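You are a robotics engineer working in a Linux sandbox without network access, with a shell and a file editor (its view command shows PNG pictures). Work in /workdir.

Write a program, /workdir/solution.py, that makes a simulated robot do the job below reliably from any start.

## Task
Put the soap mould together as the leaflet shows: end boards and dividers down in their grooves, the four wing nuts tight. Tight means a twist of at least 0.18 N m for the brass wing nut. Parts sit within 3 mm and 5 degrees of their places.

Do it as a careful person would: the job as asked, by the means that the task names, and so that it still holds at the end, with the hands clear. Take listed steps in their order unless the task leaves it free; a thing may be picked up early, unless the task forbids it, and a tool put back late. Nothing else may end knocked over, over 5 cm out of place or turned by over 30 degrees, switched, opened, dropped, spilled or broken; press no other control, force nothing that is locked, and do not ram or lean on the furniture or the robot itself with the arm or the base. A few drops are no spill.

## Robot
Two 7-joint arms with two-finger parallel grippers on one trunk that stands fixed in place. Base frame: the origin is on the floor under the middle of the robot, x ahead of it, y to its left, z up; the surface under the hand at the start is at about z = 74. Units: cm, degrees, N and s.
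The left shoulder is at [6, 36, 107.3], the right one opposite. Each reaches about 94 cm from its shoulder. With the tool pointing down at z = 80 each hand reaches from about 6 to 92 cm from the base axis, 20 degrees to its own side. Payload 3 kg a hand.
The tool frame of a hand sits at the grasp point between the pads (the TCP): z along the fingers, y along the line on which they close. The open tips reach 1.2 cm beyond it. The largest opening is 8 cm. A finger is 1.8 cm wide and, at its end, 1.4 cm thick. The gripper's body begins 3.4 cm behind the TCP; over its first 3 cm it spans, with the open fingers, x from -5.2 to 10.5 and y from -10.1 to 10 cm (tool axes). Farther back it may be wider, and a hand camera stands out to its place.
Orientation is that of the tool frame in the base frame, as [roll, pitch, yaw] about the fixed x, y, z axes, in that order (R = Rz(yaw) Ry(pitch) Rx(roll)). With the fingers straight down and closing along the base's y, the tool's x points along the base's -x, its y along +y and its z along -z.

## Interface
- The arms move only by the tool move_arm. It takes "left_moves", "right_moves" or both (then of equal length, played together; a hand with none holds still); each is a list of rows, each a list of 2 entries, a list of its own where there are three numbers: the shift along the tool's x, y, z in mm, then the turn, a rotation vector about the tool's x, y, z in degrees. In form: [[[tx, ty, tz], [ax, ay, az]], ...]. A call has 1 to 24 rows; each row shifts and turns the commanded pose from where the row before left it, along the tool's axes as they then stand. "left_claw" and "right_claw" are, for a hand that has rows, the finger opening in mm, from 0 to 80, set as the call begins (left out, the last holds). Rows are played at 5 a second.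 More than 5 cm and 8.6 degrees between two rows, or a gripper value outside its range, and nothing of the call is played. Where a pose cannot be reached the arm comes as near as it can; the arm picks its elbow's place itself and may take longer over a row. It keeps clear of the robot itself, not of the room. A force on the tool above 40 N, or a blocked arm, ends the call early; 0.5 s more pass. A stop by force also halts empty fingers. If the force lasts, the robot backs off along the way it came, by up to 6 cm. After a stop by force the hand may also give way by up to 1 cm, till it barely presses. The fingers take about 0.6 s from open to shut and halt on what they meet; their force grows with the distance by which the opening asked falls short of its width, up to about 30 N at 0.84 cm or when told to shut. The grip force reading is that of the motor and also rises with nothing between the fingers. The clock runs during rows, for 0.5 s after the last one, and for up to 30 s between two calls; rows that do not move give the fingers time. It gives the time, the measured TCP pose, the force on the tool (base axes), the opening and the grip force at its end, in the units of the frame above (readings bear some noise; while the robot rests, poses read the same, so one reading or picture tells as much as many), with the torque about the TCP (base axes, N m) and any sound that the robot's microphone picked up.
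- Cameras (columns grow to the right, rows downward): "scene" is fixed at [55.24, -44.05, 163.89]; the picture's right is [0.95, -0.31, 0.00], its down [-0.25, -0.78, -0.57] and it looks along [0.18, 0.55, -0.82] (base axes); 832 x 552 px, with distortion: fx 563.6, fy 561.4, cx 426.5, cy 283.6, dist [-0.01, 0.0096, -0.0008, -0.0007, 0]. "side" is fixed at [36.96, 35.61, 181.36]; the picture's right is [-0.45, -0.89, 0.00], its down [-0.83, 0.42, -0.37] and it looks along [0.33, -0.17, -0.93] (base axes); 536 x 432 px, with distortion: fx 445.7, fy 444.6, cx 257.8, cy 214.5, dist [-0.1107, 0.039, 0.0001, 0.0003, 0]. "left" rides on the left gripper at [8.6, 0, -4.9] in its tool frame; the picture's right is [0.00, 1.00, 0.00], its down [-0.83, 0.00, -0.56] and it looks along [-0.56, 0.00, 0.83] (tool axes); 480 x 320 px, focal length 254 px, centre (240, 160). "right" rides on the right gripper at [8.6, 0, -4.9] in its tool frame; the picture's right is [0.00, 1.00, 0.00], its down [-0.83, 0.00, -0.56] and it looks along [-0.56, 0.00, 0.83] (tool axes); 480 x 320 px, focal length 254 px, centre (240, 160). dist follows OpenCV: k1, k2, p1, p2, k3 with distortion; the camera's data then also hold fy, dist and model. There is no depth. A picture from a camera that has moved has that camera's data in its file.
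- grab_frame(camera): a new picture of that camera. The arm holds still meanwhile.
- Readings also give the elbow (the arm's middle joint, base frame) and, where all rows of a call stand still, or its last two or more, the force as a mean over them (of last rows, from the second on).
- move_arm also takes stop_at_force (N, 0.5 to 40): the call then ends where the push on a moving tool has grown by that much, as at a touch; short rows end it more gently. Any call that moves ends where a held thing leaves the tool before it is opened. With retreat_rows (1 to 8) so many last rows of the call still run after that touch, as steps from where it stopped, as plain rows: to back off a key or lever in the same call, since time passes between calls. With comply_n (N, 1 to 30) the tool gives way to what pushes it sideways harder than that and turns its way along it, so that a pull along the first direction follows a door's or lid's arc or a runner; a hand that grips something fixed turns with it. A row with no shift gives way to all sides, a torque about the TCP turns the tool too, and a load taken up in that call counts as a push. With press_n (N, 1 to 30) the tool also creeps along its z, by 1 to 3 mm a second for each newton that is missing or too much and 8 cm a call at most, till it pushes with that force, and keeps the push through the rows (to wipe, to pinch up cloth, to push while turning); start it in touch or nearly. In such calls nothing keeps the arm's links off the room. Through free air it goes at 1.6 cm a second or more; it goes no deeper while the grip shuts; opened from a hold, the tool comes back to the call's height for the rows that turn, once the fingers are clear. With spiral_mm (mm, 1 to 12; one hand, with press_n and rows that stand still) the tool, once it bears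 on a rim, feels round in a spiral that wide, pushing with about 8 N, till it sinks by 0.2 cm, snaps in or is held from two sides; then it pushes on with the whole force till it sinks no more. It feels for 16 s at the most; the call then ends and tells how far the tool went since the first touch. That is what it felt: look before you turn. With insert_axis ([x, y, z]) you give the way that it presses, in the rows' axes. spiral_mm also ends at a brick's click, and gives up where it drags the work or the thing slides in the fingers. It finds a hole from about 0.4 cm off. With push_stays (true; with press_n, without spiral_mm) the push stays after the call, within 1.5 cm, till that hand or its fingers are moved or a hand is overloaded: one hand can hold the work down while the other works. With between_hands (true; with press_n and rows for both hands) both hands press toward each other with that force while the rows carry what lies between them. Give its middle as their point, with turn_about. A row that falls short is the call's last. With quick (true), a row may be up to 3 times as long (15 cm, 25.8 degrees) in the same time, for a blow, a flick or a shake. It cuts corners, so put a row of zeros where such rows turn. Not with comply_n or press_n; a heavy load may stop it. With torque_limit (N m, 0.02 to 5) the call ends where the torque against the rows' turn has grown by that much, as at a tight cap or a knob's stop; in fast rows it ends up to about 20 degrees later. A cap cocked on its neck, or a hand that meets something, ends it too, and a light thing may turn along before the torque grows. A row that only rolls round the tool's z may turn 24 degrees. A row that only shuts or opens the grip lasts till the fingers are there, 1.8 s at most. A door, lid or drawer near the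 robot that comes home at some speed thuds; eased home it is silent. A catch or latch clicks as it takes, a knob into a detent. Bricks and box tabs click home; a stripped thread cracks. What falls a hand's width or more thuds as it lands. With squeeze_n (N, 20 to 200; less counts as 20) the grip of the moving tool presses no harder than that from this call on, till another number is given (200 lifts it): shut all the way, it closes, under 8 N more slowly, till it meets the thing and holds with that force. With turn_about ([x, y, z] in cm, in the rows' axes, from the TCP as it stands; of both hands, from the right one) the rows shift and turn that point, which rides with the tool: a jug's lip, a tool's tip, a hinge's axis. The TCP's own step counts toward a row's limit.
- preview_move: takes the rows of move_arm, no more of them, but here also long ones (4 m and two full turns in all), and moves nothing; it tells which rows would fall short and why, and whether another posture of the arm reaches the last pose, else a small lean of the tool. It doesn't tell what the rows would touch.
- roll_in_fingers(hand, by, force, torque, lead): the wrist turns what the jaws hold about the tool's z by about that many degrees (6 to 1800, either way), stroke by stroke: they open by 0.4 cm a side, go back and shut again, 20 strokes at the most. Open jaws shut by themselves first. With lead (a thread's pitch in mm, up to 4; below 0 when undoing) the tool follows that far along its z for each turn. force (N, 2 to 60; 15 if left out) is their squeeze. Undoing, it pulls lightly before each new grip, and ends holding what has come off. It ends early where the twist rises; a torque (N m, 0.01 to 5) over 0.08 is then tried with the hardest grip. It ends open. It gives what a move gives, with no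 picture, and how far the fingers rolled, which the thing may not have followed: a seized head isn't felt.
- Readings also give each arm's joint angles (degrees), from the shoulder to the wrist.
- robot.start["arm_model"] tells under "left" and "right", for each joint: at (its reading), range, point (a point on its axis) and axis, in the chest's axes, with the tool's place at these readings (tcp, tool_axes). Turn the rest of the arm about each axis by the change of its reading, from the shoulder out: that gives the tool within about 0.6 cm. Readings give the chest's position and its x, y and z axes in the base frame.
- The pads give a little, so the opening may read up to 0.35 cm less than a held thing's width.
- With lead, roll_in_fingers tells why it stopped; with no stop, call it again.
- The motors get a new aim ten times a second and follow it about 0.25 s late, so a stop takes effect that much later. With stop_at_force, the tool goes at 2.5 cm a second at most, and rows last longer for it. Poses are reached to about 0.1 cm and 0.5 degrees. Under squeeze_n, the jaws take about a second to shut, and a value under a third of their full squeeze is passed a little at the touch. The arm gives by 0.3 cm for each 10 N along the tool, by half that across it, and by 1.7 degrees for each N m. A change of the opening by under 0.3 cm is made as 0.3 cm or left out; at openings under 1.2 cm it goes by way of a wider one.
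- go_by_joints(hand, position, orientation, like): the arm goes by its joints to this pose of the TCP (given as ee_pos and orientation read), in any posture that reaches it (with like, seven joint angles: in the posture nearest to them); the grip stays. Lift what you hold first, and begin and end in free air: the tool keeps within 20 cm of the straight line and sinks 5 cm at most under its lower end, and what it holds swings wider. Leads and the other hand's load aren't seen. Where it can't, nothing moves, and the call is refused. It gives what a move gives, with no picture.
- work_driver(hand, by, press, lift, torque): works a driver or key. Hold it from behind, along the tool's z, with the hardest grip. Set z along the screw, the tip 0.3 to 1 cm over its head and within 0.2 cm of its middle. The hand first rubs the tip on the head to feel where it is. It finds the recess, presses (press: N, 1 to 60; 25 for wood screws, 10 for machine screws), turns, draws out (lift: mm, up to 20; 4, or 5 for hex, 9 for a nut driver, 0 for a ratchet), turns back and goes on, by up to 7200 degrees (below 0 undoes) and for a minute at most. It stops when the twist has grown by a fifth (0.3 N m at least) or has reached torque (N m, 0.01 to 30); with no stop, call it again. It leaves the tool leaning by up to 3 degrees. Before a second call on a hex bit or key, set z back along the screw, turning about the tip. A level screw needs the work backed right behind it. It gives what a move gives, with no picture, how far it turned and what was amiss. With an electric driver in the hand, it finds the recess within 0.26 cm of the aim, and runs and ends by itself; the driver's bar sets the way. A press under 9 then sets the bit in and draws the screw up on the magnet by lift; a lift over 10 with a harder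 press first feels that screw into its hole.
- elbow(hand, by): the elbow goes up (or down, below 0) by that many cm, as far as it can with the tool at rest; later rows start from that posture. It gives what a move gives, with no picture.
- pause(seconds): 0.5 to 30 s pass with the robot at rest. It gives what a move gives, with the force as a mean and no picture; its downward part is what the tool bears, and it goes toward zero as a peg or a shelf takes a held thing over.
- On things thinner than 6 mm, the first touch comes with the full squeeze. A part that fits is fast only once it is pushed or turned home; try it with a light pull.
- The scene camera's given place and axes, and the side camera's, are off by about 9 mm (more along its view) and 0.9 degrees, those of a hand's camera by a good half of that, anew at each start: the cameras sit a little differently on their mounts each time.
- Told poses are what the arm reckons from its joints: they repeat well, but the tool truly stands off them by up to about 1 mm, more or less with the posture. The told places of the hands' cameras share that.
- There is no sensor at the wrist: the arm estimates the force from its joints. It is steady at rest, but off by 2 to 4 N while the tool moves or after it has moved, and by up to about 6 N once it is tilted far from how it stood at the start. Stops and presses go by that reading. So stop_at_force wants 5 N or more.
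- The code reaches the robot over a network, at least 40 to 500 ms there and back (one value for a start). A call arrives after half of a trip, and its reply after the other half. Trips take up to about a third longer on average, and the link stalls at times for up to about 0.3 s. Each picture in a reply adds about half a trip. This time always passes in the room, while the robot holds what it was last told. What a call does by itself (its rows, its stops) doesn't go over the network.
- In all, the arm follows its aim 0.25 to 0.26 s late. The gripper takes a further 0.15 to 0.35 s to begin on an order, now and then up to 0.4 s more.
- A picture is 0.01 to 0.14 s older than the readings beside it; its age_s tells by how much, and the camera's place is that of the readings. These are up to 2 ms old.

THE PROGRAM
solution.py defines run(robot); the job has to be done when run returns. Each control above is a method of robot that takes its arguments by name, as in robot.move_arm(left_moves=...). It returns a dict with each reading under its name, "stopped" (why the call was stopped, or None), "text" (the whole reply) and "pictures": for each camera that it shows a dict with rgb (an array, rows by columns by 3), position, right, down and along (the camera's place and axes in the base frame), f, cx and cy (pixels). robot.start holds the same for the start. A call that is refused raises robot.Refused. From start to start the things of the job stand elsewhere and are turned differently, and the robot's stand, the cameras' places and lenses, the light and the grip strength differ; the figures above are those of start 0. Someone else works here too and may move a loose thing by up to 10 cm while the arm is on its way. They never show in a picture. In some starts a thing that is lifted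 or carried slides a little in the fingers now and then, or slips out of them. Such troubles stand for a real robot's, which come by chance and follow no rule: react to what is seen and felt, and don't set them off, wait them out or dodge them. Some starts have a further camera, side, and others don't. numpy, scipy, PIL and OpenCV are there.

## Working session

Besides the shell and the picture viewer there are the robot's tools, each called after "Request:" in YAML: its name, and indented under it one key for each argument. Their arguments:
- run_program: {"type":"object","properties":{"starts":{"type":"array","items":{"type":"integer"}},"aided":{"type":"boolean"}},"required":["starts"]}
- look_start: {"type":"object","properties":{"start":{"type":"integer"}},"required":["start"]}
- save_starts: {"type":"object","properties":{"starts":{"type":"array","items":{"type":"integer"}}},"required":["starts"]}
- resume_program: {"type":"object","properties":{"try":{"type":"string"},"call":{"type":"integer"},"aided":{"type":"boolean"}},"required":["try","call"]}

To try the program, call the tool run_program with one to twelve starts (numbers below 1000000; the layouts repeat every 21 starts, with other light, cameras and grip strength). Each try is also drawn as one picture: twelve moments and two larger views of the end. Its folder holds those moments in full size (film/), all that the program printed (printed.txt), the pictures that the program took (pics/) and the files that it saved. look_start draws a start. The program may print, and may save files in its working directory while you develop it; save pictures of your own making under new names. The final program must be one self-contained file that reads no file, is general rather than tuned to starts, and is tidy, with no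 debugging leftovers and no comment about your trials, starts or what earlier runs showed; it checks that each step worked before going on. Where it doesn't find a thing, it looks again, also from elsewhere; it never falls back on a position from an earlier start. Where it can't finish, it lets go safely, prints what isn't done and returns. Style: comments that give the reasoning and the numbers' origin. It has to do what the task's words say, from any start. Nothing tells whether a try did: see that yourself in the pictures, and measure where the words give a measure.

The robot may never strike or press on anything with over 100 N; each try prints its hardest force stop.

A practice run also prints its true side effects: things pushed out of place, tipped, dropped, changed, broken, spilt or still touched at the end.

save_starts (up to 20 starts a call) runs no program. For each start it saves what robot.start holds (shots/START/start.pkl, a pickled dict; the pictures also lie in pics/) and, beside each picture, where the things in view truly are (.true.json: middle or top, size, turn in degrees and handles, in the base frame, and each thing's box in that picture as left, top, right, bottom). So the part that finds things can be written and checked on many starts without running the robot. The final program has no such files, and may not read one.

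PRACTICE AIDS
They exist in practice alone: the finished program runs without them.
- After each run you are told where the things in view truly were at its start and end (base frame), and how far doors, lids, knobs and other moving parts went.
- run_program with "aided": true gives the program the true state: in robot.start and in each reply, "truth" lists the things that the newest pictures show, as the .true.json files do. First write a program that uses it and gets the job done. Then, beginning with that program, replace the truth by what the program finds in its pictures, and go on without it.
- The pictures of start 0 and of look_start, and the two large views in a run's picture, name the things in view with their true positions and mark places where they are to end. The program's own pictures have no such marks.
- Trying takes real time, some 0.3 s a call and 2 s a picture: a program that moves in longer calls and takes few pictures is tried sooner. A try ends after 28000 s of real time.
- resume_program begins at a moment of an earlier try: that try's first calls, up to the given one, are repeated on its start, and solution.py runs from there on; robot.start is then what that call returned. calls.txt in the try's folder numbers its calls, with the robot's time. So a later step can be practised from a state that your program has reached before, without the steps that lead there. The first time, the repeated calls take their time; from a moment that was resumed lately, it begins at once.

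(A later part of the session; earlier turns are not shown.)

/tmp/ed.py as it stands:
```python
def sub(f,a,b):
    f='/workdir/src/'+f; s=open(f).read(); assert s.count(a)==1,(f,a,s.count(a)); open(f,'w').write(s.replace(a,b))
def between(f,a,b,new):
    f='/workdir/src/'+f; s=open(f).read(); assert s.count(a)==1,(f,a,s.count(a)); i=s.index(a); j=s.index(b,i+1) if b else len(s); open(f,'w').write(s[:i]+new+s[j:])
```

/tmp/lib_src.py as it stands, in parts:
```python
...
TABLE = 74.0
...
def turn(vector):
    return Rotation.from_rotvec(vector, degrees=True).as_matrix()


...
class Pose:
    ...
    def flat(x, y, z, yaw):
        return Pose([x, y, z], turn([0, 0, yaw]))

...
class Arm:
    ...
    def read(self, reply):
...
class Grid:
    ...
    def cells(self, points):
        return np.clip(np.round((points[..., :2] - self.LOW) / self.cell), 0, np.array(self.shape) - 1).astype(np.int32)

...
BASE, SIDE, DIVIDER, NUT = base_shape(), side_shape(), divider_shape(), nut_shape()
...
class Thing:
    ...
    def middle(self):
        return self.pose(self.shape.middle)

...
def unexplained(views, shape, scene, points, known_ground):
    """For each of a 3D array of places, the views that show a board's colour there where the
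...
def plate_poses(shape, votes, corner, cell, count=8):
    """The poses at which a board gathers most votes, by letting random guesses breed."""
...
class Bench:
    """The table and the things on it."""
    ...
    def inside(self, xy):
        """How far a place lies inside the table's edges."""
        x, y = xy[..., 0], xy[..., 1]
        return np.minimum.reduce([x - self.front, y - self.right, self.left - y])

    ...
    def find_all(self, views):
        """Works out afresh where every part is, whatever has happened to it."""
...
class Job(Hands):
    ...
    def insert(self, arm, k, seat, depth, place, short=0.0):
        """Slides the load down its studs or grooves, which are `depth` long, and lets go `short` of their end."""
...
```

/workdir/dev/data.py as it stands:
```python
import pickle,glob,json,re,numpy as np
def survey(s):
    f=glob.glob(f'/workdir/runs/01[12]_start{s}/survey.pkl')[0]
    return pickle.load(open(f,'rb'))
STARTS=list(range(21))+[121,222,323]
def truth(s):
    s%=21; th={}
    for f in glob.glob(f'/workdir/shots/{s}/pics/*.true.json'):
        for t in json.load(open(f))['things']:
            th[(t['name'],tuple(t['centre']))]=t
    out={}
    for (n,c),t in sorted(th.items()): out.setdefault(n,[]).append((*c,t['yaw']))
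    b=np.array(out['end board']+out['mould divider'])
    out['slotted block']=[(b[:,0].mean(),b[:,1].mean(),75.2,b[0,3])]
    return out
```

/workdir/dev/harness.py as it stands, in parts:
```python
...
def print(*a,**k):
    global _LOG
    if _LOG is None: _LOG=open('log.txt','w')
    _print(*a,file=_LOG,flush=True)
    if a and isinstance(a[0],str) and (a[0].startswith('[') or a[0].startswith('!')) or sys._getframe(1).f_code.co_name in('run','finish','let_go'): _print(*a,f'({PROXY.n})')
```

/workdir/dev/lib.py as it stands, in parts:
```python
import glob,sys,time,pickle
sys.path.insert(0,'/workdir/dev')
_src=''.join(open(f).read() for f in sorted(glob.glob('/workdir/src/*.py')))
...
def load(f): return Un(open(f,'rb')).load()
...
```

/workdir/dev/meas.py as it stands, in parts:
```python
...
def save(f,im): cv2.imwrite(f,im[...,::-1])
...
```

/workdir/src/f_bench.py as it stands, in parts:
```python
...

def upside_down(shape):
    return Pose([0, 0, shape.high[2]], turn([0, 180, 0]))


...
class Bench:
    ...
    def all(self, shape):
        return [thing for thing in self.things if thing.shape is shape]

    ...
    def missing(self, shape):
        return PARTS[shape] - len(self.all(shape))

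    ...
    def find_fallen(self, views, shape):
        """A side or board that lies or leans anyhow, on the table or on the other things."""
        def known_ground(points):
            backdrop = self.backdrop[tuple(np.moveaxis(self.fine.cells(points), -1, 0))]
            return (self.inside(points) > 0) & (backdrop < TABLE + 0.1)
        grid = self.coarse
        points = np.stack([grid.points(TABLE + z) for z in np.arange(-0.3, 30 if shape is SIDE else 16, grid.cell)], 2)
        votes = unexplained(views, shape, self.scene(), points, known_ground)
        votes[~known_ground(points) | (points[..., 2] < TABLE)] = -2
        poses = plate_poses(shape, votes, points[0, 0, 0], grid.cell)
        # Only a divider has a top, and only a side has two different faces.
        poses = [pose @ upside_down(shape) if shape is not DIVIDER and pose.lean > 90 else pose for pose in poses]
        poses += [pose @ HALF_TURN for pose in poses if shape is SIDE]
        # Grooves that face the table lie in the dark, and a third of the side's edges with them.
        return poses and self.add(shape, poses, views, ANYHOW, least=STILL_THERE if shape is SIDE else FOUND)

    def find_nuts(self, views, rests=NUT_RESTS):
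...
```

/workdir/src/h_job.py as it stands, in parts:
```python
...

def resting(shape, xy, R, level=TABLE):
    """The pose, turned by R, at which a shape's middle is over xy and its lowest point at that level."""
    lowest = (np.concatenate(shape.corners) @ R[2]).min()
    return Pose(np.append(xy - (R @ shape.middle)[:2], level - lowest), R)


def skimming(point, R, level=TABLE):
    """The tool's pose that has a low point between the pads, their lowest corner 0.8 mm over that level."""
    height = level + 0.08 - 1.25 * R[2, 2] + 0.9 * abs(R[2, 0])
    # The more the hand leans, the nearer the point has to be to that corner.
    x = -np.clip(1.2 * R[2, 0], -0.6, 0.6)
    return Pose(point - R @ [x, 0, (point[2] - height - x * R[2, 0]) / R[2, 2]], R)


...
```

View /workdir/runs/078_start1075/film.png

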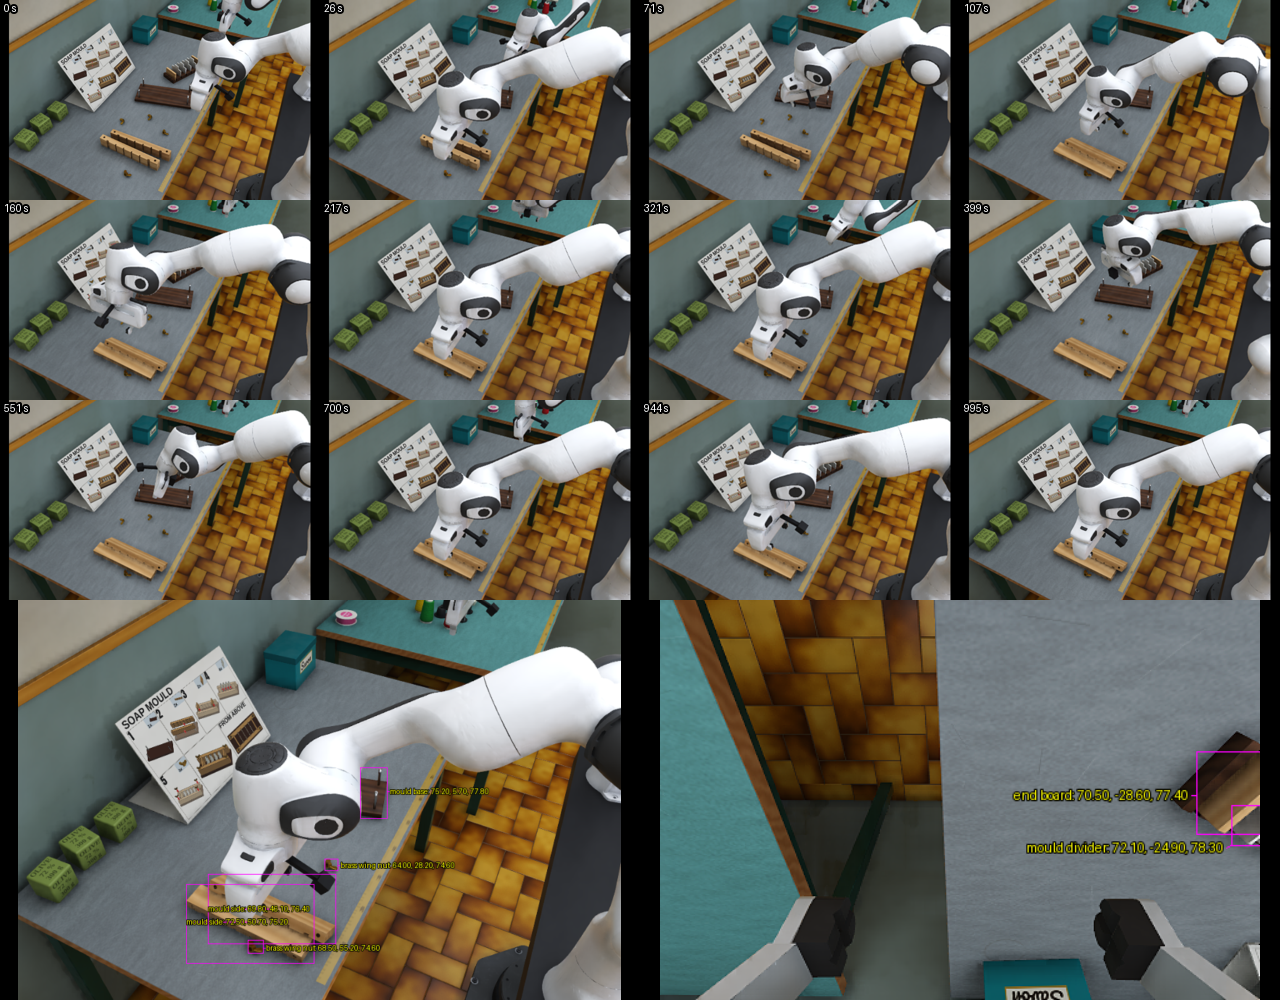

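```bash
cd /workdir; cat src/e_find.py; sed -n 1,200p dev/lib.py | cut -c1-220 | grep -n "^def \|^class "
```

```text
# ---------------------------------------------------------------- finding the parts
def evidence(views, material, z, grid, hidden_by=()):
    """From -1 to 1 for each cell: do the views show that material there, at height z?"""
    points, channel = grid.points(z), MATERIALS.index(material)
    total = 0
    for view in views:
        image = np.ascontiguousarray(view.materials[..., [channel, -1]])
        for thing in hidden_by:
            for corners in thing.shape.corners:
                pixels = view.project(thing.seen_from(view)(corners))
                cv2.fillConvexPoly(image, cv2.convexHull(np.round(pixels).astype(np.int32)), (0, 0))
        total = total + view.sample(image, points)
    return np.float32((2 * total[..., 0] - total[..., 1]) / (total[..., 1] + 0.1))


def coverage(views, material, points):
    """The share of these points at which the views show that material."""
    total = sum(view.sample(view.materials[..., [MATERIALS.index(material), -1]], points[None]).sum((0, 1))
                for view in views)
    return total[0] / (total[1] + 0.1)


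def candidates(solids, place, seen, grid, band, yaws, count):
    """The best places on a map for the outline of some solids, as (score, pose); scores go up to 1.

    The material should fill the outline and be missing from a band around it.
    """
    corners = np.concatenate(solids)
    radius = int((np.linalg.norm(place(0, 0, 0)(corners)[:, :2], axis=1).max() + band) / grid.cell) + 2
    best, best_yaw = np.full(grid.shape, -np.inf), np.zeros(grid.shape)
    for yaw in yaws:
        fine = np.zeros((4 * (2 * radius + 1),) * 2, np.uint8)
        for solid in solids:
            cells = 4 * (place(0, 0, yaw)(solid)[:, 1::-1] / grid.cell + radius + 0.5) - 0.5
            cv2.fillConvexPoly(fine, cv2.convexHull(np.round(cells).astype(np.int32)), 1)
        away = cv2.distanceTransform(1 - fine, cv2.DIST_L2, 3) * grid.cell / 4
        around = np.float32((away > 0.25 * band) & (away < band))
        kernel = cv2.resize(np.float32(0.6 * fine / fine.sum() - 0.4 * around / around.sum()),
                            (2 * radius + 1,) * 2, interpolation=cv2.INTER_AREA) * 16
        score = cv2.filter2D(seen, -1, kernel, borderType=cv2.BORDER_CONSTANT)
        best_yaw[score > best] = yaw
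        best = np.maximum(best, score)
    found = []
    for _ in range(count):
        index = np.unravel_index(best.argmax(), grid.shape)
        pose = place(*grid.xy[index], best_yaw[index])
        found.append((best[index], pose))
        # The next place has to lie clear of this one.
        local = pose.inverse()(grid.points(pose(corners)[:, 2].mean()))
        best[np.linalg.norm(local - np.clip(local, corners.min(0), corners.max(0)), axis=-1) < band] = -np.inf
    return found


def resembles(colours, shape):
    """How well colours go with a board at all, and whether they are too light for anything but a divider."""
    red, green, blue = np.moveaxis(colours, -1, 0)
    light, yellow = colours.mean(-1), (green - blue) / (red + 0.1)
    if shape is not DIVIDER:
        return np.array([ramp(yellow, 0.14, 0.19) * ramp(yellow, 0.42, 0.36) * ramp(light, 0.25, 0.35)] * 2)
    grey = ramp((red - blue) / (red + blue + 0.01), 0.22, 0.16) * ramp(light, 0.25, 0.4)
    return np.array([grey, grey * ramp(light, 1.25, 1.45)])


def unexplained(views, shape, scene, points, known_ground):
    """For each of a 3D array of places, the views that show a board's colour there where the
    scene has none, less twice those that show another colour."""
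    total, flat = 0, points.reshape(len(points), -1, 3)
    for view in views:
        camera = view.pose
        rays = view.rays(np.stack(np.meshgrid(*map(np.arange, view.size)), -1)[::2, ::2]) @ camera.R.T
        depth, look = cast(camera.p, rays.reshape(-1, 3), [(thing.shape, thing.pose) for thing in scene])
        depth, look = depth.reshape(rays.shape[:2]), np.nan_to_num(look[:, :3], nan=1.9).reshape(rays.shape)
        seen = resembles(cv2.GaussianBlur(view.colours, (0, 0), 0.8)[::2, ::2], shape)
        new = (seen * (1 - resembles(look, shape))).max(0) * known_ground(camera.p + rays * depth[..., None])
        image = np.dstack([(new - 2 * (1 - seen[0])) * view.clear[::2, ::2], depth]).astype(np.float32)
        votes, met = np.moveaxis(cv2.remap(image, np.float32(view.project(flat) / 2), None, cv2.INTER_LINEAR), -1, 0)
        ahead = (flat - camera.p) @ camera.R[:, 2]
        total = total + votes * (ahead > 3) * (ahead < met + 0.3)
    return total.reshape(points.shape[:-1])


def plate_poses(shape, votes, corner, cell, count=8):
    """The poses at which a board gathers most votes, by letting random guesses breed."""
    rng, middle = np.random.default_rng(0), shape.middle
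    # Points on its middle plane, and 6 mm beyond its edges.
    _, first, second = np.diag(shape.high - shape.low + 1.2)[np.argsort(shape.high - shape.low)]
    points = patch(middle - (first + second) / 2, first, second, 0.9)
    inner = np.any([(points @ planes[:, :3].T + planes[:, 3] < 0).all(1) for planes in shape.planes], 0)
    around = np.clip(votes, 0, None)

    def score(p, R):
        index = np.moveaxis((p[:, None] + (points - middle) @ R.transpose(0, 2, 1) - corner) / cell, -1, 0)
        return (ndimage.map_coordinates(votes, index[..., inner], order=1, cval=-4).mean(1)
                - 0.3 * ndimage.map_coordinates(around, index[..., ~inner], order=1).mean(1))
    weight = around.ravel() ** 3 + 1e-9
    drawn = rng.choice(votes.size, 20000, p=weight / weight.sum())
    p = corner + cell * np.transpose(np.unravel_index(drawn, votes.shape))
    R = Rotation.random(len(p), random_state=0).as_matrix()
    best = np.argsort(-score(p, R))[:150]
    p, R = p[best], R[best]
    for size in np.geomspace(1.0, 0.1, 24):
        steps = size * rng.normal(size=(len(p), 30, 6)) * (np.arange(30) > 0)[:, None]
        p = (p[:, None] + 0.7 * steps[..., :3]).reshape(-1, 3)
        R = turn(14 * steps[..., 3:].reshape(-1, 3)) @ np.repeat(R, 30, 0)
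        scores = score(p, R).reshape(-1, 30)
        best = scores.argmax(1) + 30 * np.arange(len(scores))
        p, R = p[best], R[best]
    poses, taken = [], []
    for k in np.argsort(-scores.max(1)):
        pose = Pose(p[k] - R[k] @ middle, R[k])
        outline = pose(np.concatenate(shape.corners))
        distinct = all(cdist(outline, other).min(1).max() > 1.2 for other in taken)
        if distinct and len(poses) < count and scores[k].max() > 0.15:
            poses.append(pose)
            taken.append(outline)
    return poses


def edge_offsets(view, thing, scene, reach):
    """Where the picture shows the model's edges, within `reach` cm of where they are expected.

    Returns the edge points that should show, their offsets in pixels (nan if none
    was found) and how each offset grows as its point shifts in the base frame.
    """
    camera, pose = view.pose, thing.seen_from(view)
    points = pose(thing.shape.points)
    pixels, depth = view.project(points), camera.inverse()(points)[:, 2]
    along = view.project(points + 0.01 * thing.shape.tangents @ pose.R.T) - pixels
    column, row = np.clip(np.round(pixels).astype(int), 0, view.size - 1).T
    index = np.flatnonzero((depth > 3) & (pixels > 3).all(1) & (pixels < view.size - 4).all(1)
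                           & view.clear[row, column] & (np.linalg.norm(along, axis=1) * depth > 0.002 * view.f))
    pixels, depth, along = pixels[index], depth[index], unit(along[index])
    across = along[:, ::-1] * [-1, 1]

    # An edge counts if nothing hides it and the models promise a clean step in colour across it.
    beside = view.rays(pixels + np.array([-1.5, -0.2, 0.2, 1.5])[:, None, None] * across) @ camera.R.T
    met, looks = cast(camera.p, beside.reshape(-1, 3), [(t.shape, t.seen_from(view)) for t in scene])
    met, looks = met.reshape(4, -1)[1:3] - depth, looks.reshape(4, -1, 4)
    step, wide = looks[2] - looks[1], looks[3] - looks[0]
    size, cue = np.linalg.norm(step[:, :3], axis=1), unit(step[:, :3])
    # Brass is dull or dazzling by turns; its cue is the yellow beyond that of the background.
    brass = np.abs(step[:, 3]) > 0.5
    red, green, blue, _ = np.where(step[:, 3:] > 0, looks[1], looks[2]).T
    cue[brass] = (step[:, 3:] * np.c_[(blue - green) / red, np.ones_like(red), -np.ones_like(red)])[brass]
    size[brass] = 0.25
    # The hand's shadow changes the looks of what it holds, and a side on its end stands
    # against the room, so there any step will do.
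    shaded = bool(thing.holder) and thing.shape is not NUT or thing.on_end
    # A sloping face is about as light as the table, and differs from it by its hue alone.
    least_step = 0.15 if shaded else 0.6 if np.abs(pose.R[2]).max() > 0.97 else 0.35
    useful = ((met.max(0) > -0.15) & (met.min(0) > -0.6) & (met.min(0) < 0.6)
              & (brass | (size > least_step)) & (np.linalg.norm(step - wide, axis=1) < 0.5 * size))
    index, pixels, depth, along, across, size, cue = (
        a[useful] for a in (index, pixels, depth, along, across, size, cue))
    if not len(index):
        return index, np.zeros(0), np.zeros((0, 3))

    span = np.clip(reach * view.f / depth, 2.5, 30)
    shifts = np.arange(-int(2 * span.max()) - 6, int(2 * span.max()) + 7) / 2
    line = pixels[:, None] + shifts[:, None] * across[:, None]
    profile = sum(cv2.remap(view.colours, np.float32(line + k * along[:, None]), None, cv2.INTER_CUBIC,
                            borderMode=cv2.BORDER_REPLICATE) for k in (-1, 0, 1)) / 3
    slope = 2 * ndimage.gaussian_filter1d(profile, 1.8, axis=1, order=1)
    slope = np.linalg.norm(slope, axis=2) if shaded else np.einsum('nkc,nc->nk', slope, cue)
    # Blur spreads a step over 3 to 5 pixels; a slope of a third of that still counts.
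    least = 0.025 if shaded else 0.08 * size[:, None]
    is_peak = (slope == ndimage.maximum_filter1d(slope, 3, axis=1)) & (slope > least)
    merit = is_peak * slope * np.clip(1 - (shifts / span[:, None]) ** 2, 0, 1)
    rows, peak = np.arange(len(index)), np.clip(merit.argmax(1), 1, len(shifts) - 2)
    offsets = shifts[peak] + vertex(*(slope[rows, peak + k] for k in (-1, 0, 1))) / 2
    offsets[merit.max(1) <= 0] = np.nan
    sight = view.rays(pixels)[:, :2]
    growth = np.c_[across, -(across * sight).sum(1)] * (view.f / depth)[:, None]
    return index, offsets, growth @ camera.R.T


# How far a thing may be off in x, y, z and about these axes, in the frame that its pose is given in.
STANDING = (1.0, 1.0, 0.05, 0.0, 0.0, 6.0)
SEATED = (0.2, 0.2, 0.3, 0.5, 0.5, 3.0)
ANYHOW = (1.0, 1.0, 1.0, 15.0, 15.0, 15.0)
IN_SLOT = (0.5, 0.5, 0.05, 0.5, 0.5, 2.0)
SEARCHING, TRACKING = (1.5, 0.8, 0.4, 0.2), (0.5, 0.25, 0.15)


def fit(things, views, scene, freedom=STANDING, reaches=TRACKING):
    """Moves the things, as one, till their edges meet those in the views.

    Returns the share of the expected edge points that are then met.
    """
    first = things[0]
    scene = [t for t in scene if t not in things] + things
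    scale = np.r_[freedom[:3], np.radians(freedom[3:])]
    moved, share = np.zeros(6), 0.0
    for reach in reaches:
        # A held thing pivots between the pads.
        pivot = np.zeros(3) if first.holder else first.middle
        rows, offsets = [], []
        for view, thing in itertools.product(views, things):
            index, offset, growth = edge_offsets(view, thing, scene, reach)
            growth = growth @ view.tool.R if first.holder else growth
            rows.append(np.c_[growth, np.cross(thing.pose(thing.shape.points[index]) - pivot, growth)])
            offsets.append(offset)
        rows, offsets = np.concatenate(rows), np.concatenate(offsets)
        found = np.isfinite(offsets)
        if found.sum() < 8:
            return 0.0
        J, offsets, step = rows[found] * scale, offsets[found], np.zeros(6)
        for tolerance in np.geomspace(max(1.0, np.median(np.abs(offsets)) * 2), 0.7, 6):
            weight = 1 / (1 + ((offsets - J @ step) / tolerance) ** 2)
            step = np.linalg.solve(J.T @ (weight[:, None] * J) + np.eye(6), J.T @ (weight * offsets) - moved)
        moved += step
        R = turn(np.degrees((step * scale)[3:]))
        for thing in things:
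            thing.pose = Pose(pivot + (step * scale)[:3] - R @ pivot, R) @ thing.pose
        # An edge is met within a pixel and a half, or within a mm where that is more.
        slack = np.maximum(1.5, 0.1 * np.linalg.norm(rows[found, :3], axis=1))
        share = (np.abs(offsets - J @ step) < slack).sum() / max(len(found), 20)
    return share
10:def cam(s,h):
12:def sviews(s):
17:def true_things(s):
26:class FakeArm:
30:def true_bench(s):
38:def draw(b,extra=(),scale=4):
47:class Un(pickle.Unpickler):
53:def load(f): return Un(open(f,'rb')).load()
54:def replay(run,n,k=0):
58:def overlay(v,things,scene,z=3,reach=0.2):
65:def pstr(p): return f'{p.p} r{turn_vector(p.R if p.R[2,2]>-0.3 else p.R@np.diag([-1.,1,-1]))}'
66:class Dry(Job):
69:def assemble(b,x,y,yaw,boards=True):
```

```bash
cd /workdir; dev/py <<'E'
views,b=load('/workdir/runs/078_start1075/survey_93.pkl')
ims=[views[k].rgb for k in (9,10,11,12)]
Image.fromarray(np.vstack([np.hstack(ims[:2]),np.hstack(ims[2:])])).resize((1440,960),Image.BICUBIC).save('/tmp/a.png')
E
```

```text
(no output)
```

View /tmp/a.png

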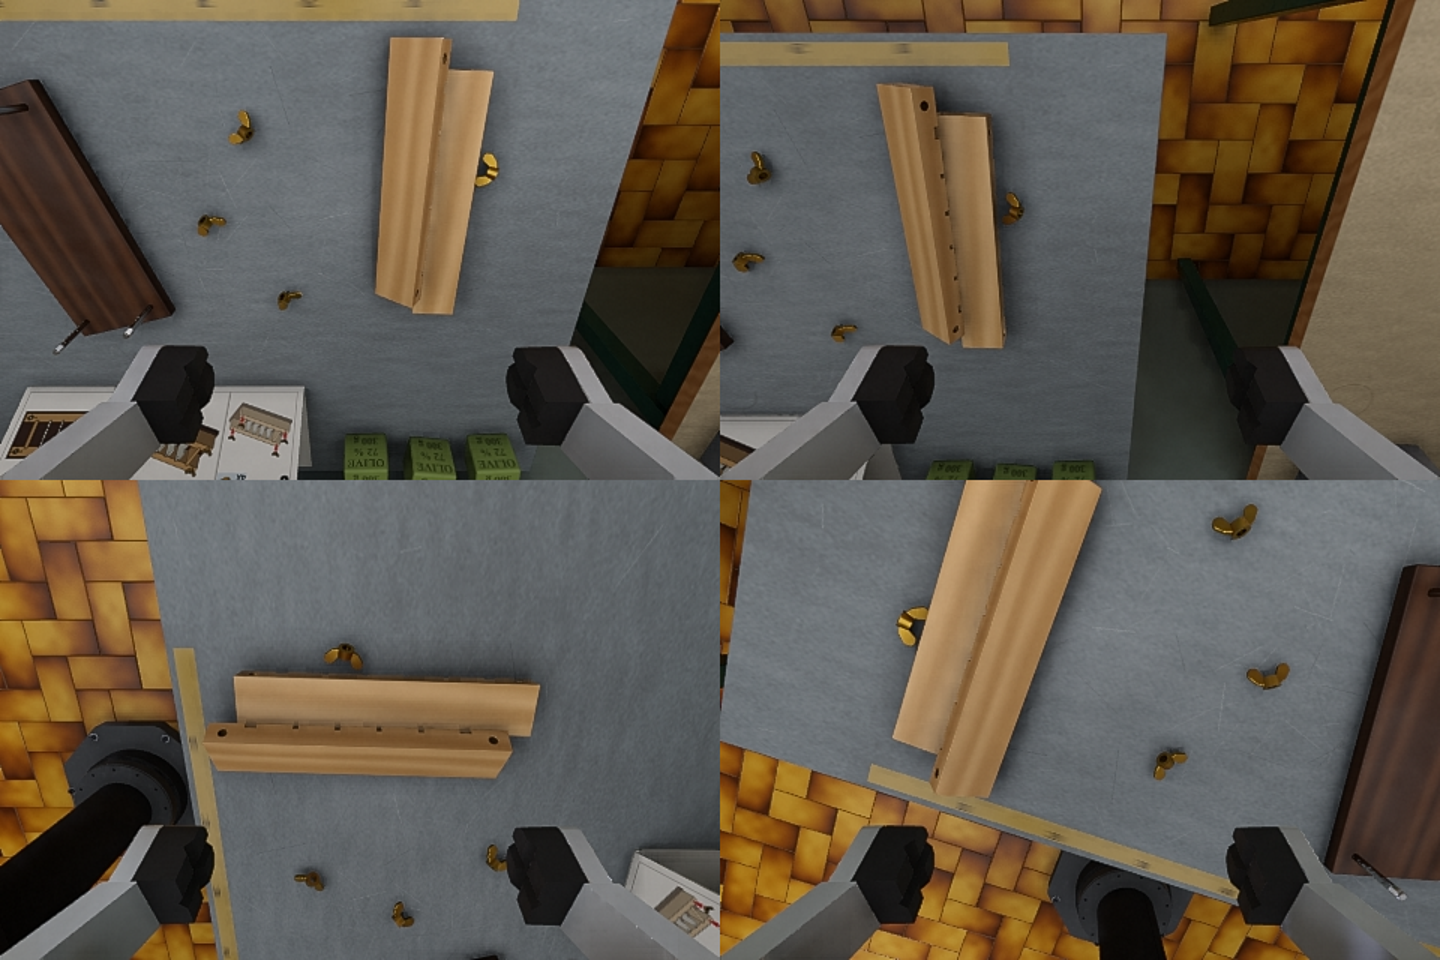

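```bash
cd /workdir; sed -n 26,80p dev/lib.py | cut -c1-240; cat > /tmp/e1.py <<'E'
import glob
data=[]
for n in (93,134,176,219,260,301,343,386,428):
    views,b=load(f'/workdir/runs/078_start1075/survey_{n}.pkl')
    got={}
    def ff(self,views,shape,got=got):
        got['scene']=list(self.things); return None
    old=Bench.find_fallen; Bench.find_fallen=ff
    b.find_all(views); Bench.find_fallen=old
    scene=got['scene']
    def known_ground(points):
        backdrop = b.backdrop[tuple(np.moveaxis(b.fine.cells(points), -1, 0))]
        return (b.inside(points) > 0) & (backdrop < TABLE + 0.1)
    grid=b.coarse
    points = np.stack([grid.points(TABLE + z) for z in np.arange(-0.3, 30, grid.cell)], 2)
    votes = unexplained(views, SIDE, scene, points, known_ground)
    votes[~known_ground(points) | (points[..., 2] < TABLE)] = -2
    np.savez(f'/tmp/votes_{n}.npz',votes=votes.astype(np.float32),corner=points[0,0,0])
    i,j=grid.cells(np.array([72.,47]))
    data.append(votes[i,j-20:j+20,:20].T[::-1])
im=np.vstack([np.hstack(data[k:k+3]) for k in (0,3,6)])
Image.fromarray(np.uint8(np.clip((im+4)*25,0,255))).resize((im.shape[1]*10,im.shape[0]*10),Image.NEAREST).save('/tmp/a.png')
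E
dev/py < /tmp/e1.py
```

```text
class FakeArm:
    def __init__(s,name):
        d=survey(0)['start']; s.name=name; s.load=None
        s.kinematics=Kinematics(d['arm_model'][name],Pose(d['chest position'],np.array(d['chest axes']).T))
def true_bench(s):
    import os
    f=f'/tmp/table_{s}.pkl'; b=Bench()
    if not os.path.exists(f):
        b.find_table(sviews(s)); pickle.dump((b.front,b.right,b.left,b.backdrop),open(f,'wb'))
    b.front,b.right,b.left,b.backdrop=pickle.load(open(f,'rb'))
    b.things=true_things(s)
    return b
def draw(b,extra=(),scale=4):
    g=b.fine; im=np.full((int(66*scale),int(150*scale),3),120,np.uint8)
    P=lambda p:np.round((np.array([88-p[...,1],112-p[...,0]]).T)*scale).astype(np.int32)
    bd=cv2.resize(np.uint8((b.backdrop>74.1)|(b.inside(g.xy)<=0))[::-1,::-1],im.shape[1::-1]); im[bd>0]=60
    for pts,col in extra: cv2.polylines(im,[P(np.array(pts))],True,col,1)
    for t in b.things:
        for so in t.solids(): cv2.fillConvexPoly(im,cv2.convexHull(P(so)),{'base':(90,50,40),'side':(230,180,120),'wing nut':(255,230,0),'slotted block':(70,40,30)}.get(t.shape.name,(255,255,255)))
    return im
SHAPES=dict(BASE=BASE,SIDE=SIDE,END=END,DIVIDER=DIVIDER,NUT=NUT,BLOCK=BLOCK)
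class Un(pickle.Unpickler):
    def persistent_load(s,i):
        if i=='robot': return None
        if i.startswith('class:'): return globals()[i[6:]]
        if i.startswith('grid:'): return Grid(float(i[5:]))
        return SHAPES[i]
def load(f): return Un(open(f,'rb')).load()
def replay(run,n,k=0):
    things,v,scene,freedom,reaches=load(f'/workdir/runs/{run}/v_{n:04d}_{k}.pkl')
    v.rgb=cv2.imread(f'/workdir/runs/{run}/v_{n:04d}.png')[...,::-1].copy()
    return things,v,scene,freedom,reaches
def overlay(v,things,scene,z=3,reach=0.2):
    im=cv2.resize(v.rgb,None,fx=z,fy=z,interpolation=cv2.INTER_CUBIC)
    for th in things:
        i,o,g=edge_offsets(v,th,[x for x in scene if x not in things]+things,reach)
        for p,oo in zip(v.project(th.seen_from(v)(th.shape.points[i])),o):
            cv2.circle(im,tuple(np.round((p+.5)*z-.5).astype(int)),1,(0,255,0) if abs(oo)<1.5 else (255,0,255),-1)
    return im
def pstr(p): return f'{p.p} r{turn_vector(p.R if p.R[2,2]>-0.3 else p.R@np.diag([-1.,1,-1]))}'
class Dry(Job):
    """Plans without a robot."""
    def __init__(s,b): s.bench=b; s.arms=s.left,s.right=[FakeArm('left'),FakeArm('right')]; s.tight=set(); s.unfinished=[]
def assemble(b,x,y,yaw,boards=True):
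    b.base.pose=standing(x,y,yaw)
    for k,t in enumerate(b.all(SIDE)): t.seat=k; t.pose=b.base.pose@side_seat(k)
    if boards:
        for k,t in list(zip((0,5),b.all(END)))+list(zip((1,2,3,4),b.all(DIVIDER))): t.seat=k; t.pose=b.base.pose@board_seat(k)
    return b
  base [[0.1, -0.0], [2.1, 0.6], [-1.5, -0.4]] [0.97 0.43 0.45 0.55 0.26 0.29 0.57 0.25 0.28]
  add slotted block [ 74.836 -19.367  75.153] [0.97]
  add end board [ 70.595 -28.409  77.332] [0.99]
  add divider [ 72.268 -24.775  78.264] [0.92]
  add divider [ 73.962 -21.153  78.289] [0.9]
  add divider [ 75.626 -17.534  78.31 ] [0.88]
  add divider [ 77.278 -13.904  78.315] [0.92]
  add end board [ 78.96  -10.275  77.415] [0.99]
  add side [69.402 46.574 76.372] [0.11 0.13]
  add wing nut [63.985 28.343 74.608] [0.88 0.79 0.78 0.45 0.39]
  add wing nut [75.112 22.925 74.696] [0.93 0.7  0.74 0.33 0.49]
  add wing nut [85.909 31.46  74.661] [0.96 0.69 0.73 0.36 0.49]
  add wing nut [68.443 55.39  74.688] [0.66 0.68 0.66 0.48 0.26]
  base [[-0.1, -0.0], [1.7, 0.5], [-1.7, -0.5]] [0.98 0.49 0.45 0.59 0.31 0.28 0.57 0.29 0.28]
  add slotted block [ 74.813 -19.369  75.157] [0.97]
  add end board [ 70.571 -28.395  77.4  ] [0.97]
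  add divider [ 72.237 -24.795  78.319] [0.9]
  add divider [ 73.896 -21.156  78.332] [0.92]
  add divider [ 75.577 -17.523  78.346] [0.93]
  add divider [ 77.285 -13.903  78.33 ] [0.91]
  add end board [ 78.94  -10.281  77.428] [0.98]
  add side [69.452 46.572 76.543] [0.09 0.14]
  add side [71.84  50.565 76.61 ] [0.13 0.14]
  add wing nut [63.969 28.347 74.616] [0.95 0.82 0.82 0.49 0.37]
  add wing nut [75.108 22.895 74.635] [0.95 0.76 0.76 0.4  0.48]
  add wing nut [85.957 31.465 74.583] [0.98 0.76 0.78 0.49 0.64]
  add wing nut [68.469 55.368 74.701] [0.61 0.55 0.57 0.44 0.33]
  add wing nut [108.97   -0.806  74.719] [0.37 0.41 0.4  0.29 0.35]
  add wing nut [68.46  55.371 74.699] [0.61 0.54 0.57 0.43 0.25]
  add wing nut [109.621   2.575  74.686] [0.51 0.48 0.52 0.35 0.4 ]
  add wing nut [63.856 28.161 74.919] [0.39 0.28 0.3  0.52 0.37]
  add wing nut [109.404  -1.459  74.61 ] [0.44 0.41 0.4  0.37 0.35]
  base [[0.1, 0.0], [2.0, 0.6], [-1.7, -0.5]] [0.96 0.51 0.45 0.58 0.34 0.29 0.59 0.33 0.29]
  add slotted block [ 74.828 -19.367  75.181] [0.98]
  add end board [ 70.6   -28.414  77.334] [0.97]
  add divider [ 72.293 -24.79   78.275] [0.92]
  add divider [ 73.95  -21.169  78.286] [0.9]
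  add divider [ 75.605 -17.53   78.305] [0.92]
  add divider [ 77.276 -13.898  78.33 ] [0.93]
  add end board [ 78.966 -10.273  77.432] [0.98]
  add side [69.449 46.636 76.563] [0.12 0.12]
  add wing nut [63.979 28.335 74.588] [0.97 0.82 0.82 0.43 0.35]
  add wing nut [75.102 22.906 74.668] [0.94 0.75 0.74 0.36 0.48]
  add wing nut [85.942 31.462 74.601] [0.97 0.76 0.76 0.42 0.58]
  add wing nut [68.452 55.386 74.656] [0.63 0.6  0.6  0.44 0.3 ]
  base [[0.0, 0.0], [2.2, 0.6], [-1.7, -0.5]] [0.96 0.42 0.45 0.55 0.26 0.3  0.57 0.25 0.3 ]
  add slotted block [ 74.834 -19.363  75.177] [0.96]
  add end board [ 70.602 -28.417  77.325] [0.99]
  add divider [ 72.256 -24.781  78.254] [0.94]
  add divider [ 73.956 -21.157  78.277] [0.9]
  add divider [ 75.614 -17.529  78.3  ] [0.91]
  add divider [ 77.273 -13.892  78.319] [0.92]
  add end board [ 78.957 -10.268  77.417] [0.99]
  add side [69.456 46.575 76.34 ] [0.09 0.13]
  add wing nut [63.986 28.339 74.597] [0.89 0.79 0.78 0.44 0.41]
  add wing nut [75.109 22.927 74.677] [0.92 0.71 0.72 0.39 0.45]
  add wing nut [68.452 55.415 74.657] [0.67 0.69 0.66 0.46 0.28]
  add wing nut [85.926 31.458 74.635] [0.94 0.7  0.73 0.41 0.53]
  base [[-0.1, -0.0], [1.7, 0.5], [-1.8, -0.5]] [0.96 0.5  0.45 0.6  0.32 0.28 0.58 0.3  0.28]
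  add slotted block [ 74.814 -19.38   75.171] [0.98]
  add end board [ 70.565 -28.399  77.383] [0.97]
  add divider [ 72.253 -24.807  78.305] [0.9]
  add divider [ 73.925 -21.174  78.328] [0.91]
  add divider [ 75.582 -17.534  78.345] [0.94]
  add divider [ 77.288 -13.905  78.333] [0.9]
  add end board [ 78.947 -10.287  77.426] [0.96]
  add side [69.723 46.552 76.476] [0.1  0.14]
  add side [71.901 50.498 76.654] [0.13 0.14]
  add wing nut [63.966 28.348 74.628] [0.96 0.84 0.84 0.48 0.37]
  add wing nut [75.106 22.893 74.628] [0.94 0.75 0.76 0.38 0.5 ]
  add wing nut [85.945 31.462 74.578] [0.96 0.75 0.76 0.49 0.63]
  add wing nut [68.467 55.372 74.69 ] [0.63 0.54 0.57 0.43 0.35]
  base [[0.0, 0.0], [2.3, 0.7], [-1.5, -0.4]] [0.96 0.51 0.45 0.56 0.34 0.29 0.58 0.33 0.28]
  add slotted block [ 74.817 -19.366  75.176] [0.98]
  add end board [ 70.595 -28.405  77.355] [0.97]
  add divider [ 72.286 -24.791  78.297] [0.9]
  add divider [ 73.924 -21.161  78.316] [0.92]
  add divider [ 75.58  -17.526  78.323] [0.93]
  add divider [ 77.256 -13.897  78.344] [0.93]
  add end board [ 78.933 -10.269  77.441] [0.98]
  add side [69.371 46.571 76.442] [0.13 0.14]
  add wing nut [63.974 28.334 74.593] [0.97 0.82 0.82 0.43 0.34]
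  add wing nut [75.1   22.908 74.681] [0.95 0.74 0.74 0.37 0.5 ]
  add wing nut [85.959 31.465 74.594] [0.97 0.74 0.77 0.42 0.57]
  add wing nut [68.458 55.374 74.663] [0.63 0.62 0.6  0.46 0.26]
  base [[0.0, -0.0], [2.1, 0.6], [-1.6, -0.5]] [0.98 0.44 0.46 0.56 0.26 0.31 0.57 0.25 0.29]
  add slotted block [ 74.841 -19.366  75.136] [0.96]
  add end board [ 70.609 -28.422  77.313] [0.99]
  add divider [ 72.27  -24.787  78.251] [0.92]
  add divider [ 73.957 -21.163  78.285] [0.93]
  add divider [ 75.616 -17.538  78.31 ] [0.9]
  add divider [ 77.271 -13.901  78.316] [0.91]
  add end board [ 78.968 -10.275  77.401] [0.99]
  add side [69.326 46.577 76.35 ] [0.11 0.13]
  add wing nut [63.992 28.339 74.593] [0.89 0.81 0.79 0.45 0.41]
  add wing nut [75.12  22.917 74.672] [0.93 0.7  0.73 0.34 0.48]
  add wing nut [68.452 55.416 74.667] [0.67 0.68 0.66 0.48 0.28]
  add wing nut [85.944 31.455 74.633] [0.95 0.69 0.72 0.4  0.53]
  base [[-0.1, -0.0], [1.7, 0.5], [-1.8, -0.5]] [0.97 0.5  0.45 0.59 0.31 0.28 0.57 0.3  0.28]
  add slotted block [ 74.817 -19.363  75.134] [0.97]
  add end board [ 70.577 -28.41   77.35 ] [0.97]
  add divider [ 72.244 -24.808  78.273] [0.91]
  add divider [ 73.917 -21.165  78.297] [0.9]
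  add divider [ 75.595 -17.533  78.315] [0.92]
  add divider [ 77.297 -13.898  78.302] [0.93]
  add end board [ 78.957 -10.276  77.396] [0.97]
  add side [69.748 46.549 76.511] [0.09 0.14]
  add side [71.795 50.581 76.6  ] [0.13 0.14]
  add wing nut [63.964 28.341 74.631] [0.96 0.82 0.82 0.48 0.37]
  add wing nut [75.102 22.896 74.639] [0.95 0.76 0.75 0.37 0.51]
  add wing nut [85.938 31.453 74.578] [0.96 0.73 0.75 0.5  0.6 ]
  add wing nut [68.452 55.342 74.698] [0.63 0.58 0.58 0.44 0.33]
  base [[0.0, 0.0], [2.0, 0.6], [-1.5, -0.4]] [0.96 0.51 0.44 0.58 0.34 0.29 0.59 0.34 0.28]
  add slotted block [ 74.842 -19.356  75.136] [0.96]
  add end board [ 70.616 -28.415  77.337] [0.98]
  add divider [ 72.293 -24.793  78.289] [0.92]
  add divider [ 73.948 -21.169  78.296] [0.91]
  add divider [ 75.604 -17.534  78.31 ] [0.91]
  add divider [ 77.272 -13.9    78.326] [0.94]
  add end board [ 78.969 -10.275  77.423] [0.98]
  add side [69.388 46.567 76.465] [0.12 0.13]
  add wing nut [63.966 28.332 74.603] [0.97 0.82 0.83 0.42 0.34]
  add wing nut [75.097 22.907 74.679] [0.94 0.74 0.74 0.38 0.49]
  add wing nut [85.939 31.459 74.59 ] [0.98 0.76 0.78 0.44 0.58]
  add wing nut [68.452 55.363 74.681] [0.62 0.61 0.6  0.43 0.26]
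  add wing nut [68.449 55.365 74.681] [0.62 0.61 0.6  0.43 0.27]
```

View /tmp/a.png

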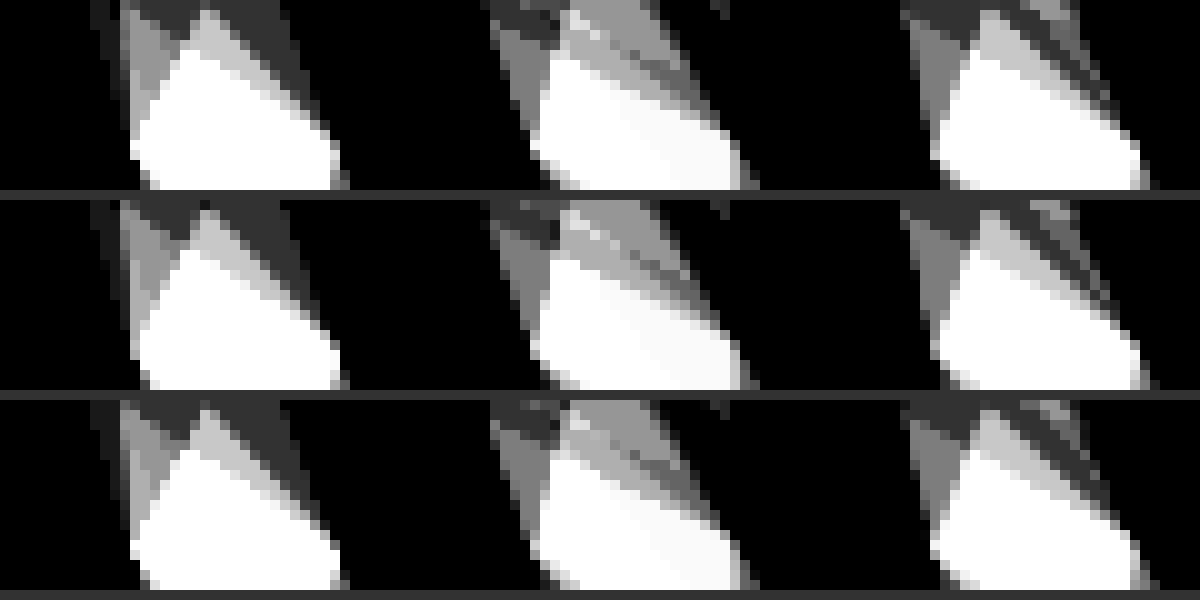

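```bash
cd /workdir; python3 - <<'E'
import sys
sys.path.insert(0,'/workdir/dev')
from ed import *
sub('f_bench.py','''        poses = plate_poses(shape, votes, points[0, 0, 0], grid.cell)
''','''        poses = plate_poses(shape, votes, points[0, 0, 0], grid.cell)
        # Two sides that touch make one lump of votes, so each way to rest near the best guess is tried too.
        for pose in poses[:1] if shape is SIDE and self.missing(SIDE) == 2 else ():
            along = Pose.flat(*pose(SIDE.middle), pose.yaw)
            poses += [resting(SIDE, along([0, beside, 0])[:2], along.R @ turn([roll, 0, 0]))
                      for beside in np.linspace(-3, 3, 5) for roll in range(-60, 91, 30)]
''')
s=open('/workdir/src/h_job.py').read()
a=s.index('def resting('); b=s.index('def skimming(')
blk=s[a:b]; open('/workdir/src/h_job.py','w').write(s[:a]+s[b:])
sub('f_bench.py','def upside_down(shape):',blk+'def upside_down(shape):')
E
cat > /tmp/e2.py <<'E'
import builtins,lib,sys,time
def pr(*a,**k):
    if a[0]=='  add' and len(a[3])>5: builtins.print('   ',a[2].round(1),np.sort(a[3])[::-1][:8],np.argsort(-a[3])[:8],len(a[3]))
lib.print=pr
for n in NN:
    views,b=load(f'/workdir/runs/078_start1075/survey_{n}.pkl'); t0=time.process_time()
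    b.find_all(views); builtins.print(n,round(time.process_time()-t0),[(t.middle.round(1).tolist(),round(t.pose.lean),round(t.pose.R[2,1],2)) for t in b.all(SIDE)],flush=True)
E
export OMP_NUM_THREADS=1; ( (echo "NN=(93,134,176,219,260)"; cat /tmp/e2.py) | dev/py > /tmp/o1 2>&1 ) & sleep 3; (echo "NN=(301,343,386,428)"; cat /tmp/e2.py) | dev/py > /tmp/o2 2>&1; wait; cat /tmp/o1 /tmp/o2
```

```text
    [69.7 46.2 76.4] [0.73 0.71 0.7  0.63 0.61 0.61 0.6  0.49] [56 62 68 31 30 24 63 18] 76
    [72.2 50.6 76.2] [0.58 0.57 0.57 0.37 0.36 0.32 0.31 0.3 ] [ 4  2  9  8 12  1 10  0] 16
93 44 [([69.7, 46.2, 76.4], 57, np.float64(-0.84)), ([72.2, 50.6, 76.2], 111, np.float64(-0.94))]
    [69.7 46.2 76.5] [0.65 0.65 0.64 0.64 0.63 0.62 0.6  0.6 ] [26 20 58 64 65 27 25 31] 76
    [72.1 50.6 76.5] [0.49 0.48 0.44 0.42 0.42 0.39 0.39 0.38] [13  4  2  1 11 14  7  8] 16
134 38 [([69.7, 46.2, 76.5], 56, np.float64(-0.83)), ([72.1, 50.6, 76.5], 65, np.float64(-0.91))]
    [69.7 46.2 76.4] [0.69 0.68 0.68 0.64 0.61 0.61 0.61 0.6 ] [56 62 68 18 30 24 69 23] 76
    [71.9 50.6 76.5] [0.53 0.52 0.42 0.42 0.38 0.36 0.31 0.31] [10 11  0  1  3  2  4  7] 16
176 40 [([69.7, 46.2, 76.4], 56, np.float64(-0.83)), ([71.9, 50.6, 76.5], 63, np.float64(-0.89))]
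    [69.7 46.2 76.4] [0.71 0.7  0.67 0.61 0.6  0.6  0.58 0.53] [26 20 27 58 52 64 65 31] 76
    [72.2 50.6 76.2] [0.58 0.57 0.39 0.38 0.32 0.32 0.31 0.29] [ 8 10  6  7  0  2 14 15] 16
219 46 [([69.7, 46.2, 76.4], 56, np.float64(-0.83)), ([72.2, 50.6, 76.2], 70, np.float64(-0.94))]
    [69.7 46.2 76.5] [0.64 0.64 0.64 0.63 0.63 0.63 0.62 0.62] [26 20 45  7 58 64 65 27] 76
    [71.8 50.6 76.6] [0.55 0.54 0.49 0.42 0.41 0.4  0.39 0.36] [14  5  3 12  9  2  8  6] 16
260 38 [([69.7, 46.2, 76.5], 56, np.float64(-0.83)), ([71.8, 50.6, 76.6], 63, np.float64(-0.89))]
    [69.7 46.2 76.5] [0.7  0.68 0.63 0.62 0.59 0.55 0.5  0.44] [26 20 64 58 65 31 59 63] 76
    [72.2 50.6 76. ] [0.78 0.54 0.54 0.51 0.49 0.43 0.35 0.34] [ 8  1 15  3  0  7 11  9] 16
301 41 [([69.7, 46.2, 76.5], 56, np.float64(-0.83)), ([72.2, 50.6, 76.0], 73, np.float64(-0.96))]
    [69.7 46.2 76.5] [0.7  0.69 0.61 0.6  0.59 0.46 0.45 0.4 ] [20 14 26 58 52 57 63 64] 76
    [72.2 50.6 76.2] [0.58 0.56 0.55 0.37 0.37 0.37 0.31 0.3 ] [ 5  8 12  1  3 10 13  0] 16
343 44 [([69.7, 46.2, 76.5], 56, np.float64(-0.83)), ([72.2, 50.6, 76.2], 70, np.float64(-0.94))]
    [69.7 46.2 76.5] [0.65 0.64 0.64 0.64 0.62 0.62 0.62 0.61] [26 20 58 64 27  7 65 69] 76
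    [71.8 50.6 76.4] [0.6  0.52 0.52 0.5  0.43 0.4  0.39 0.38] [ 6  2  9 12 14  0 11  1] 16
386 39 [([69.7, 46.2, 76.5], 56, np.float64(-0.83)), ([71.8, 50.6, 76.4], 66, np.float64(-0.92))]
    [69.7 46.2 76.5] [0.67 0.67 0.67 0.66 0.62 0.61 0.61 0.61] [62 56 68 55 18 17 23 24] 76
    [72.  50.6 76.7] [0.5  0.49 0.48 0.48 0.35 0.35 0.35 0.33] [10  4 14  1  6  9  2 12] 16
428 43 [([69.7, 46.2, 76.5], 56, np.float64(-0.83)), ([72.0, 50.6, 76.7], 120, np.float64(-0.86))]
```

```bash
cd /workdir; python3 - <<'E'
import sys
sys.path.insert(0,'/workdir/dev')
from ed import *
sub('f_bench.py',"if shape is SIDE and self.missing(SIDE) == 2 else ():","if shape is SIDE else ():")
E
export OMP_NUM_THREADS=1; ( (echo "NN=(93,134,176,219,260)"; cat /tmp/e2.py) | dev/py > /tmp/o1 2>&1 ) & sleep 3; (echo "NN=(301,343,386,428)"; cat /tmp/e2.py) | dev/py > /tmp/o2 2>&1; wait; cat /tmp/o1 /tmp/o2 | grep -v "^    .69"
```

```text
    [72.4 50.8 75.3] [0.86 0.78 0.78 0.77 0.76 0.69 0.69 0.69] [26 62 63 69 68 24 30 25] 76
93 56 [([69.7, 46.2, 76.4], 57, np.float64(-0.84)), ([72.4, 50.8, 75.3], 90, np.float64(-1.0))]
    [72.4 50.9 75.2] [0.95 0.95 0.95 0.87 0.87 0.76 0.75 0.74] [63 57 69 62 68 24 30 25] 76
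134 50 [([69.7, 46.2, 76.5], 56, np.float64(-0.83)), ([72.4, 50.9, 75.2], 90, np.float64(-1.0))]
    [72.4 50.9 75.2] [0.8  0.8  0.8  0.76 0.75 0.74 0.7  0.7 ] [26 56 57 62 63 68 31 25] 76
176 54 [([69.7, 46.2, 76.4], 56, np.float64(-0.83)), ([72.4, 50.9, 75.2], 92, np.float64(-1.0))]
    [72.4 50.8 75.3] [0.77 0.77 0.77 0.77 0.75 0.73 0.7  0.7 ] [63 62 68 69 56 26 30 25] 76
219 57 [([69.7, 46.2, 76.4], 56, np.float64(-0.83)), ([72.4, 50.8, 75.3], 90, np.float64(-1.0))]
    [72.4 50.9 75.2] [0.95 0.95 0.95 0.88 0.87 0.78 0.75 0.75] [63 57 69 68 62 26 30 25] 76
260 52 [([69.7, 46.2, 76.5], 56, np.float64(-0.83)), ([72.4, 50.9, 75.2], 90, np.float64(-1.0))]
    [72.4 50.9 75.2] [0.85 0.78 0.77 0.75 0.74 0.74 0.7  0.69] [57 38 26 68 62 63 31 25] 76
301 52 [([69.7, 46.2, 76.5], 56, np.float64(-0.83)), ([72.4, 50.9, 75.2], 92, np.float64(-1.0))]
    [72.4 50.8 75.3] [0.79 0.79 0.78 0.78 0.76 0.7  0.7  0.7 ] [63 69 68 62 26 25 31 30] 76
343 56 [([69.7, 46.2, 76.5], 56, np.float64(-0.83)), ([72.4, 50.8, 75.3], 91, np.float64(-1.0))]
    [72.4 50.8 75.2] [0.95 0.95 0.95 0.88 0.87 0.76 0.75 0.75] [63 57 69 14 20 52 19 58] 76
386 51 [([69.7, 46.2, 76.5], 56, np.float64(-0.83)), ([72.4, 50.8, 75.2], 91, np.float64(-1.0))]
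    [72.4 50.9 75.2] [0.78 0.76 0.76 0.76 0.74 0.72 0.71 0.7 ] [57 14 56 69 20 63 52 19] 76
428 54 [([69.7, 46.2, 76.5], 56, np.float64(-0.83)), ([72.4, 50.9, 75.2], 88, np.float64(-1.0))]
```

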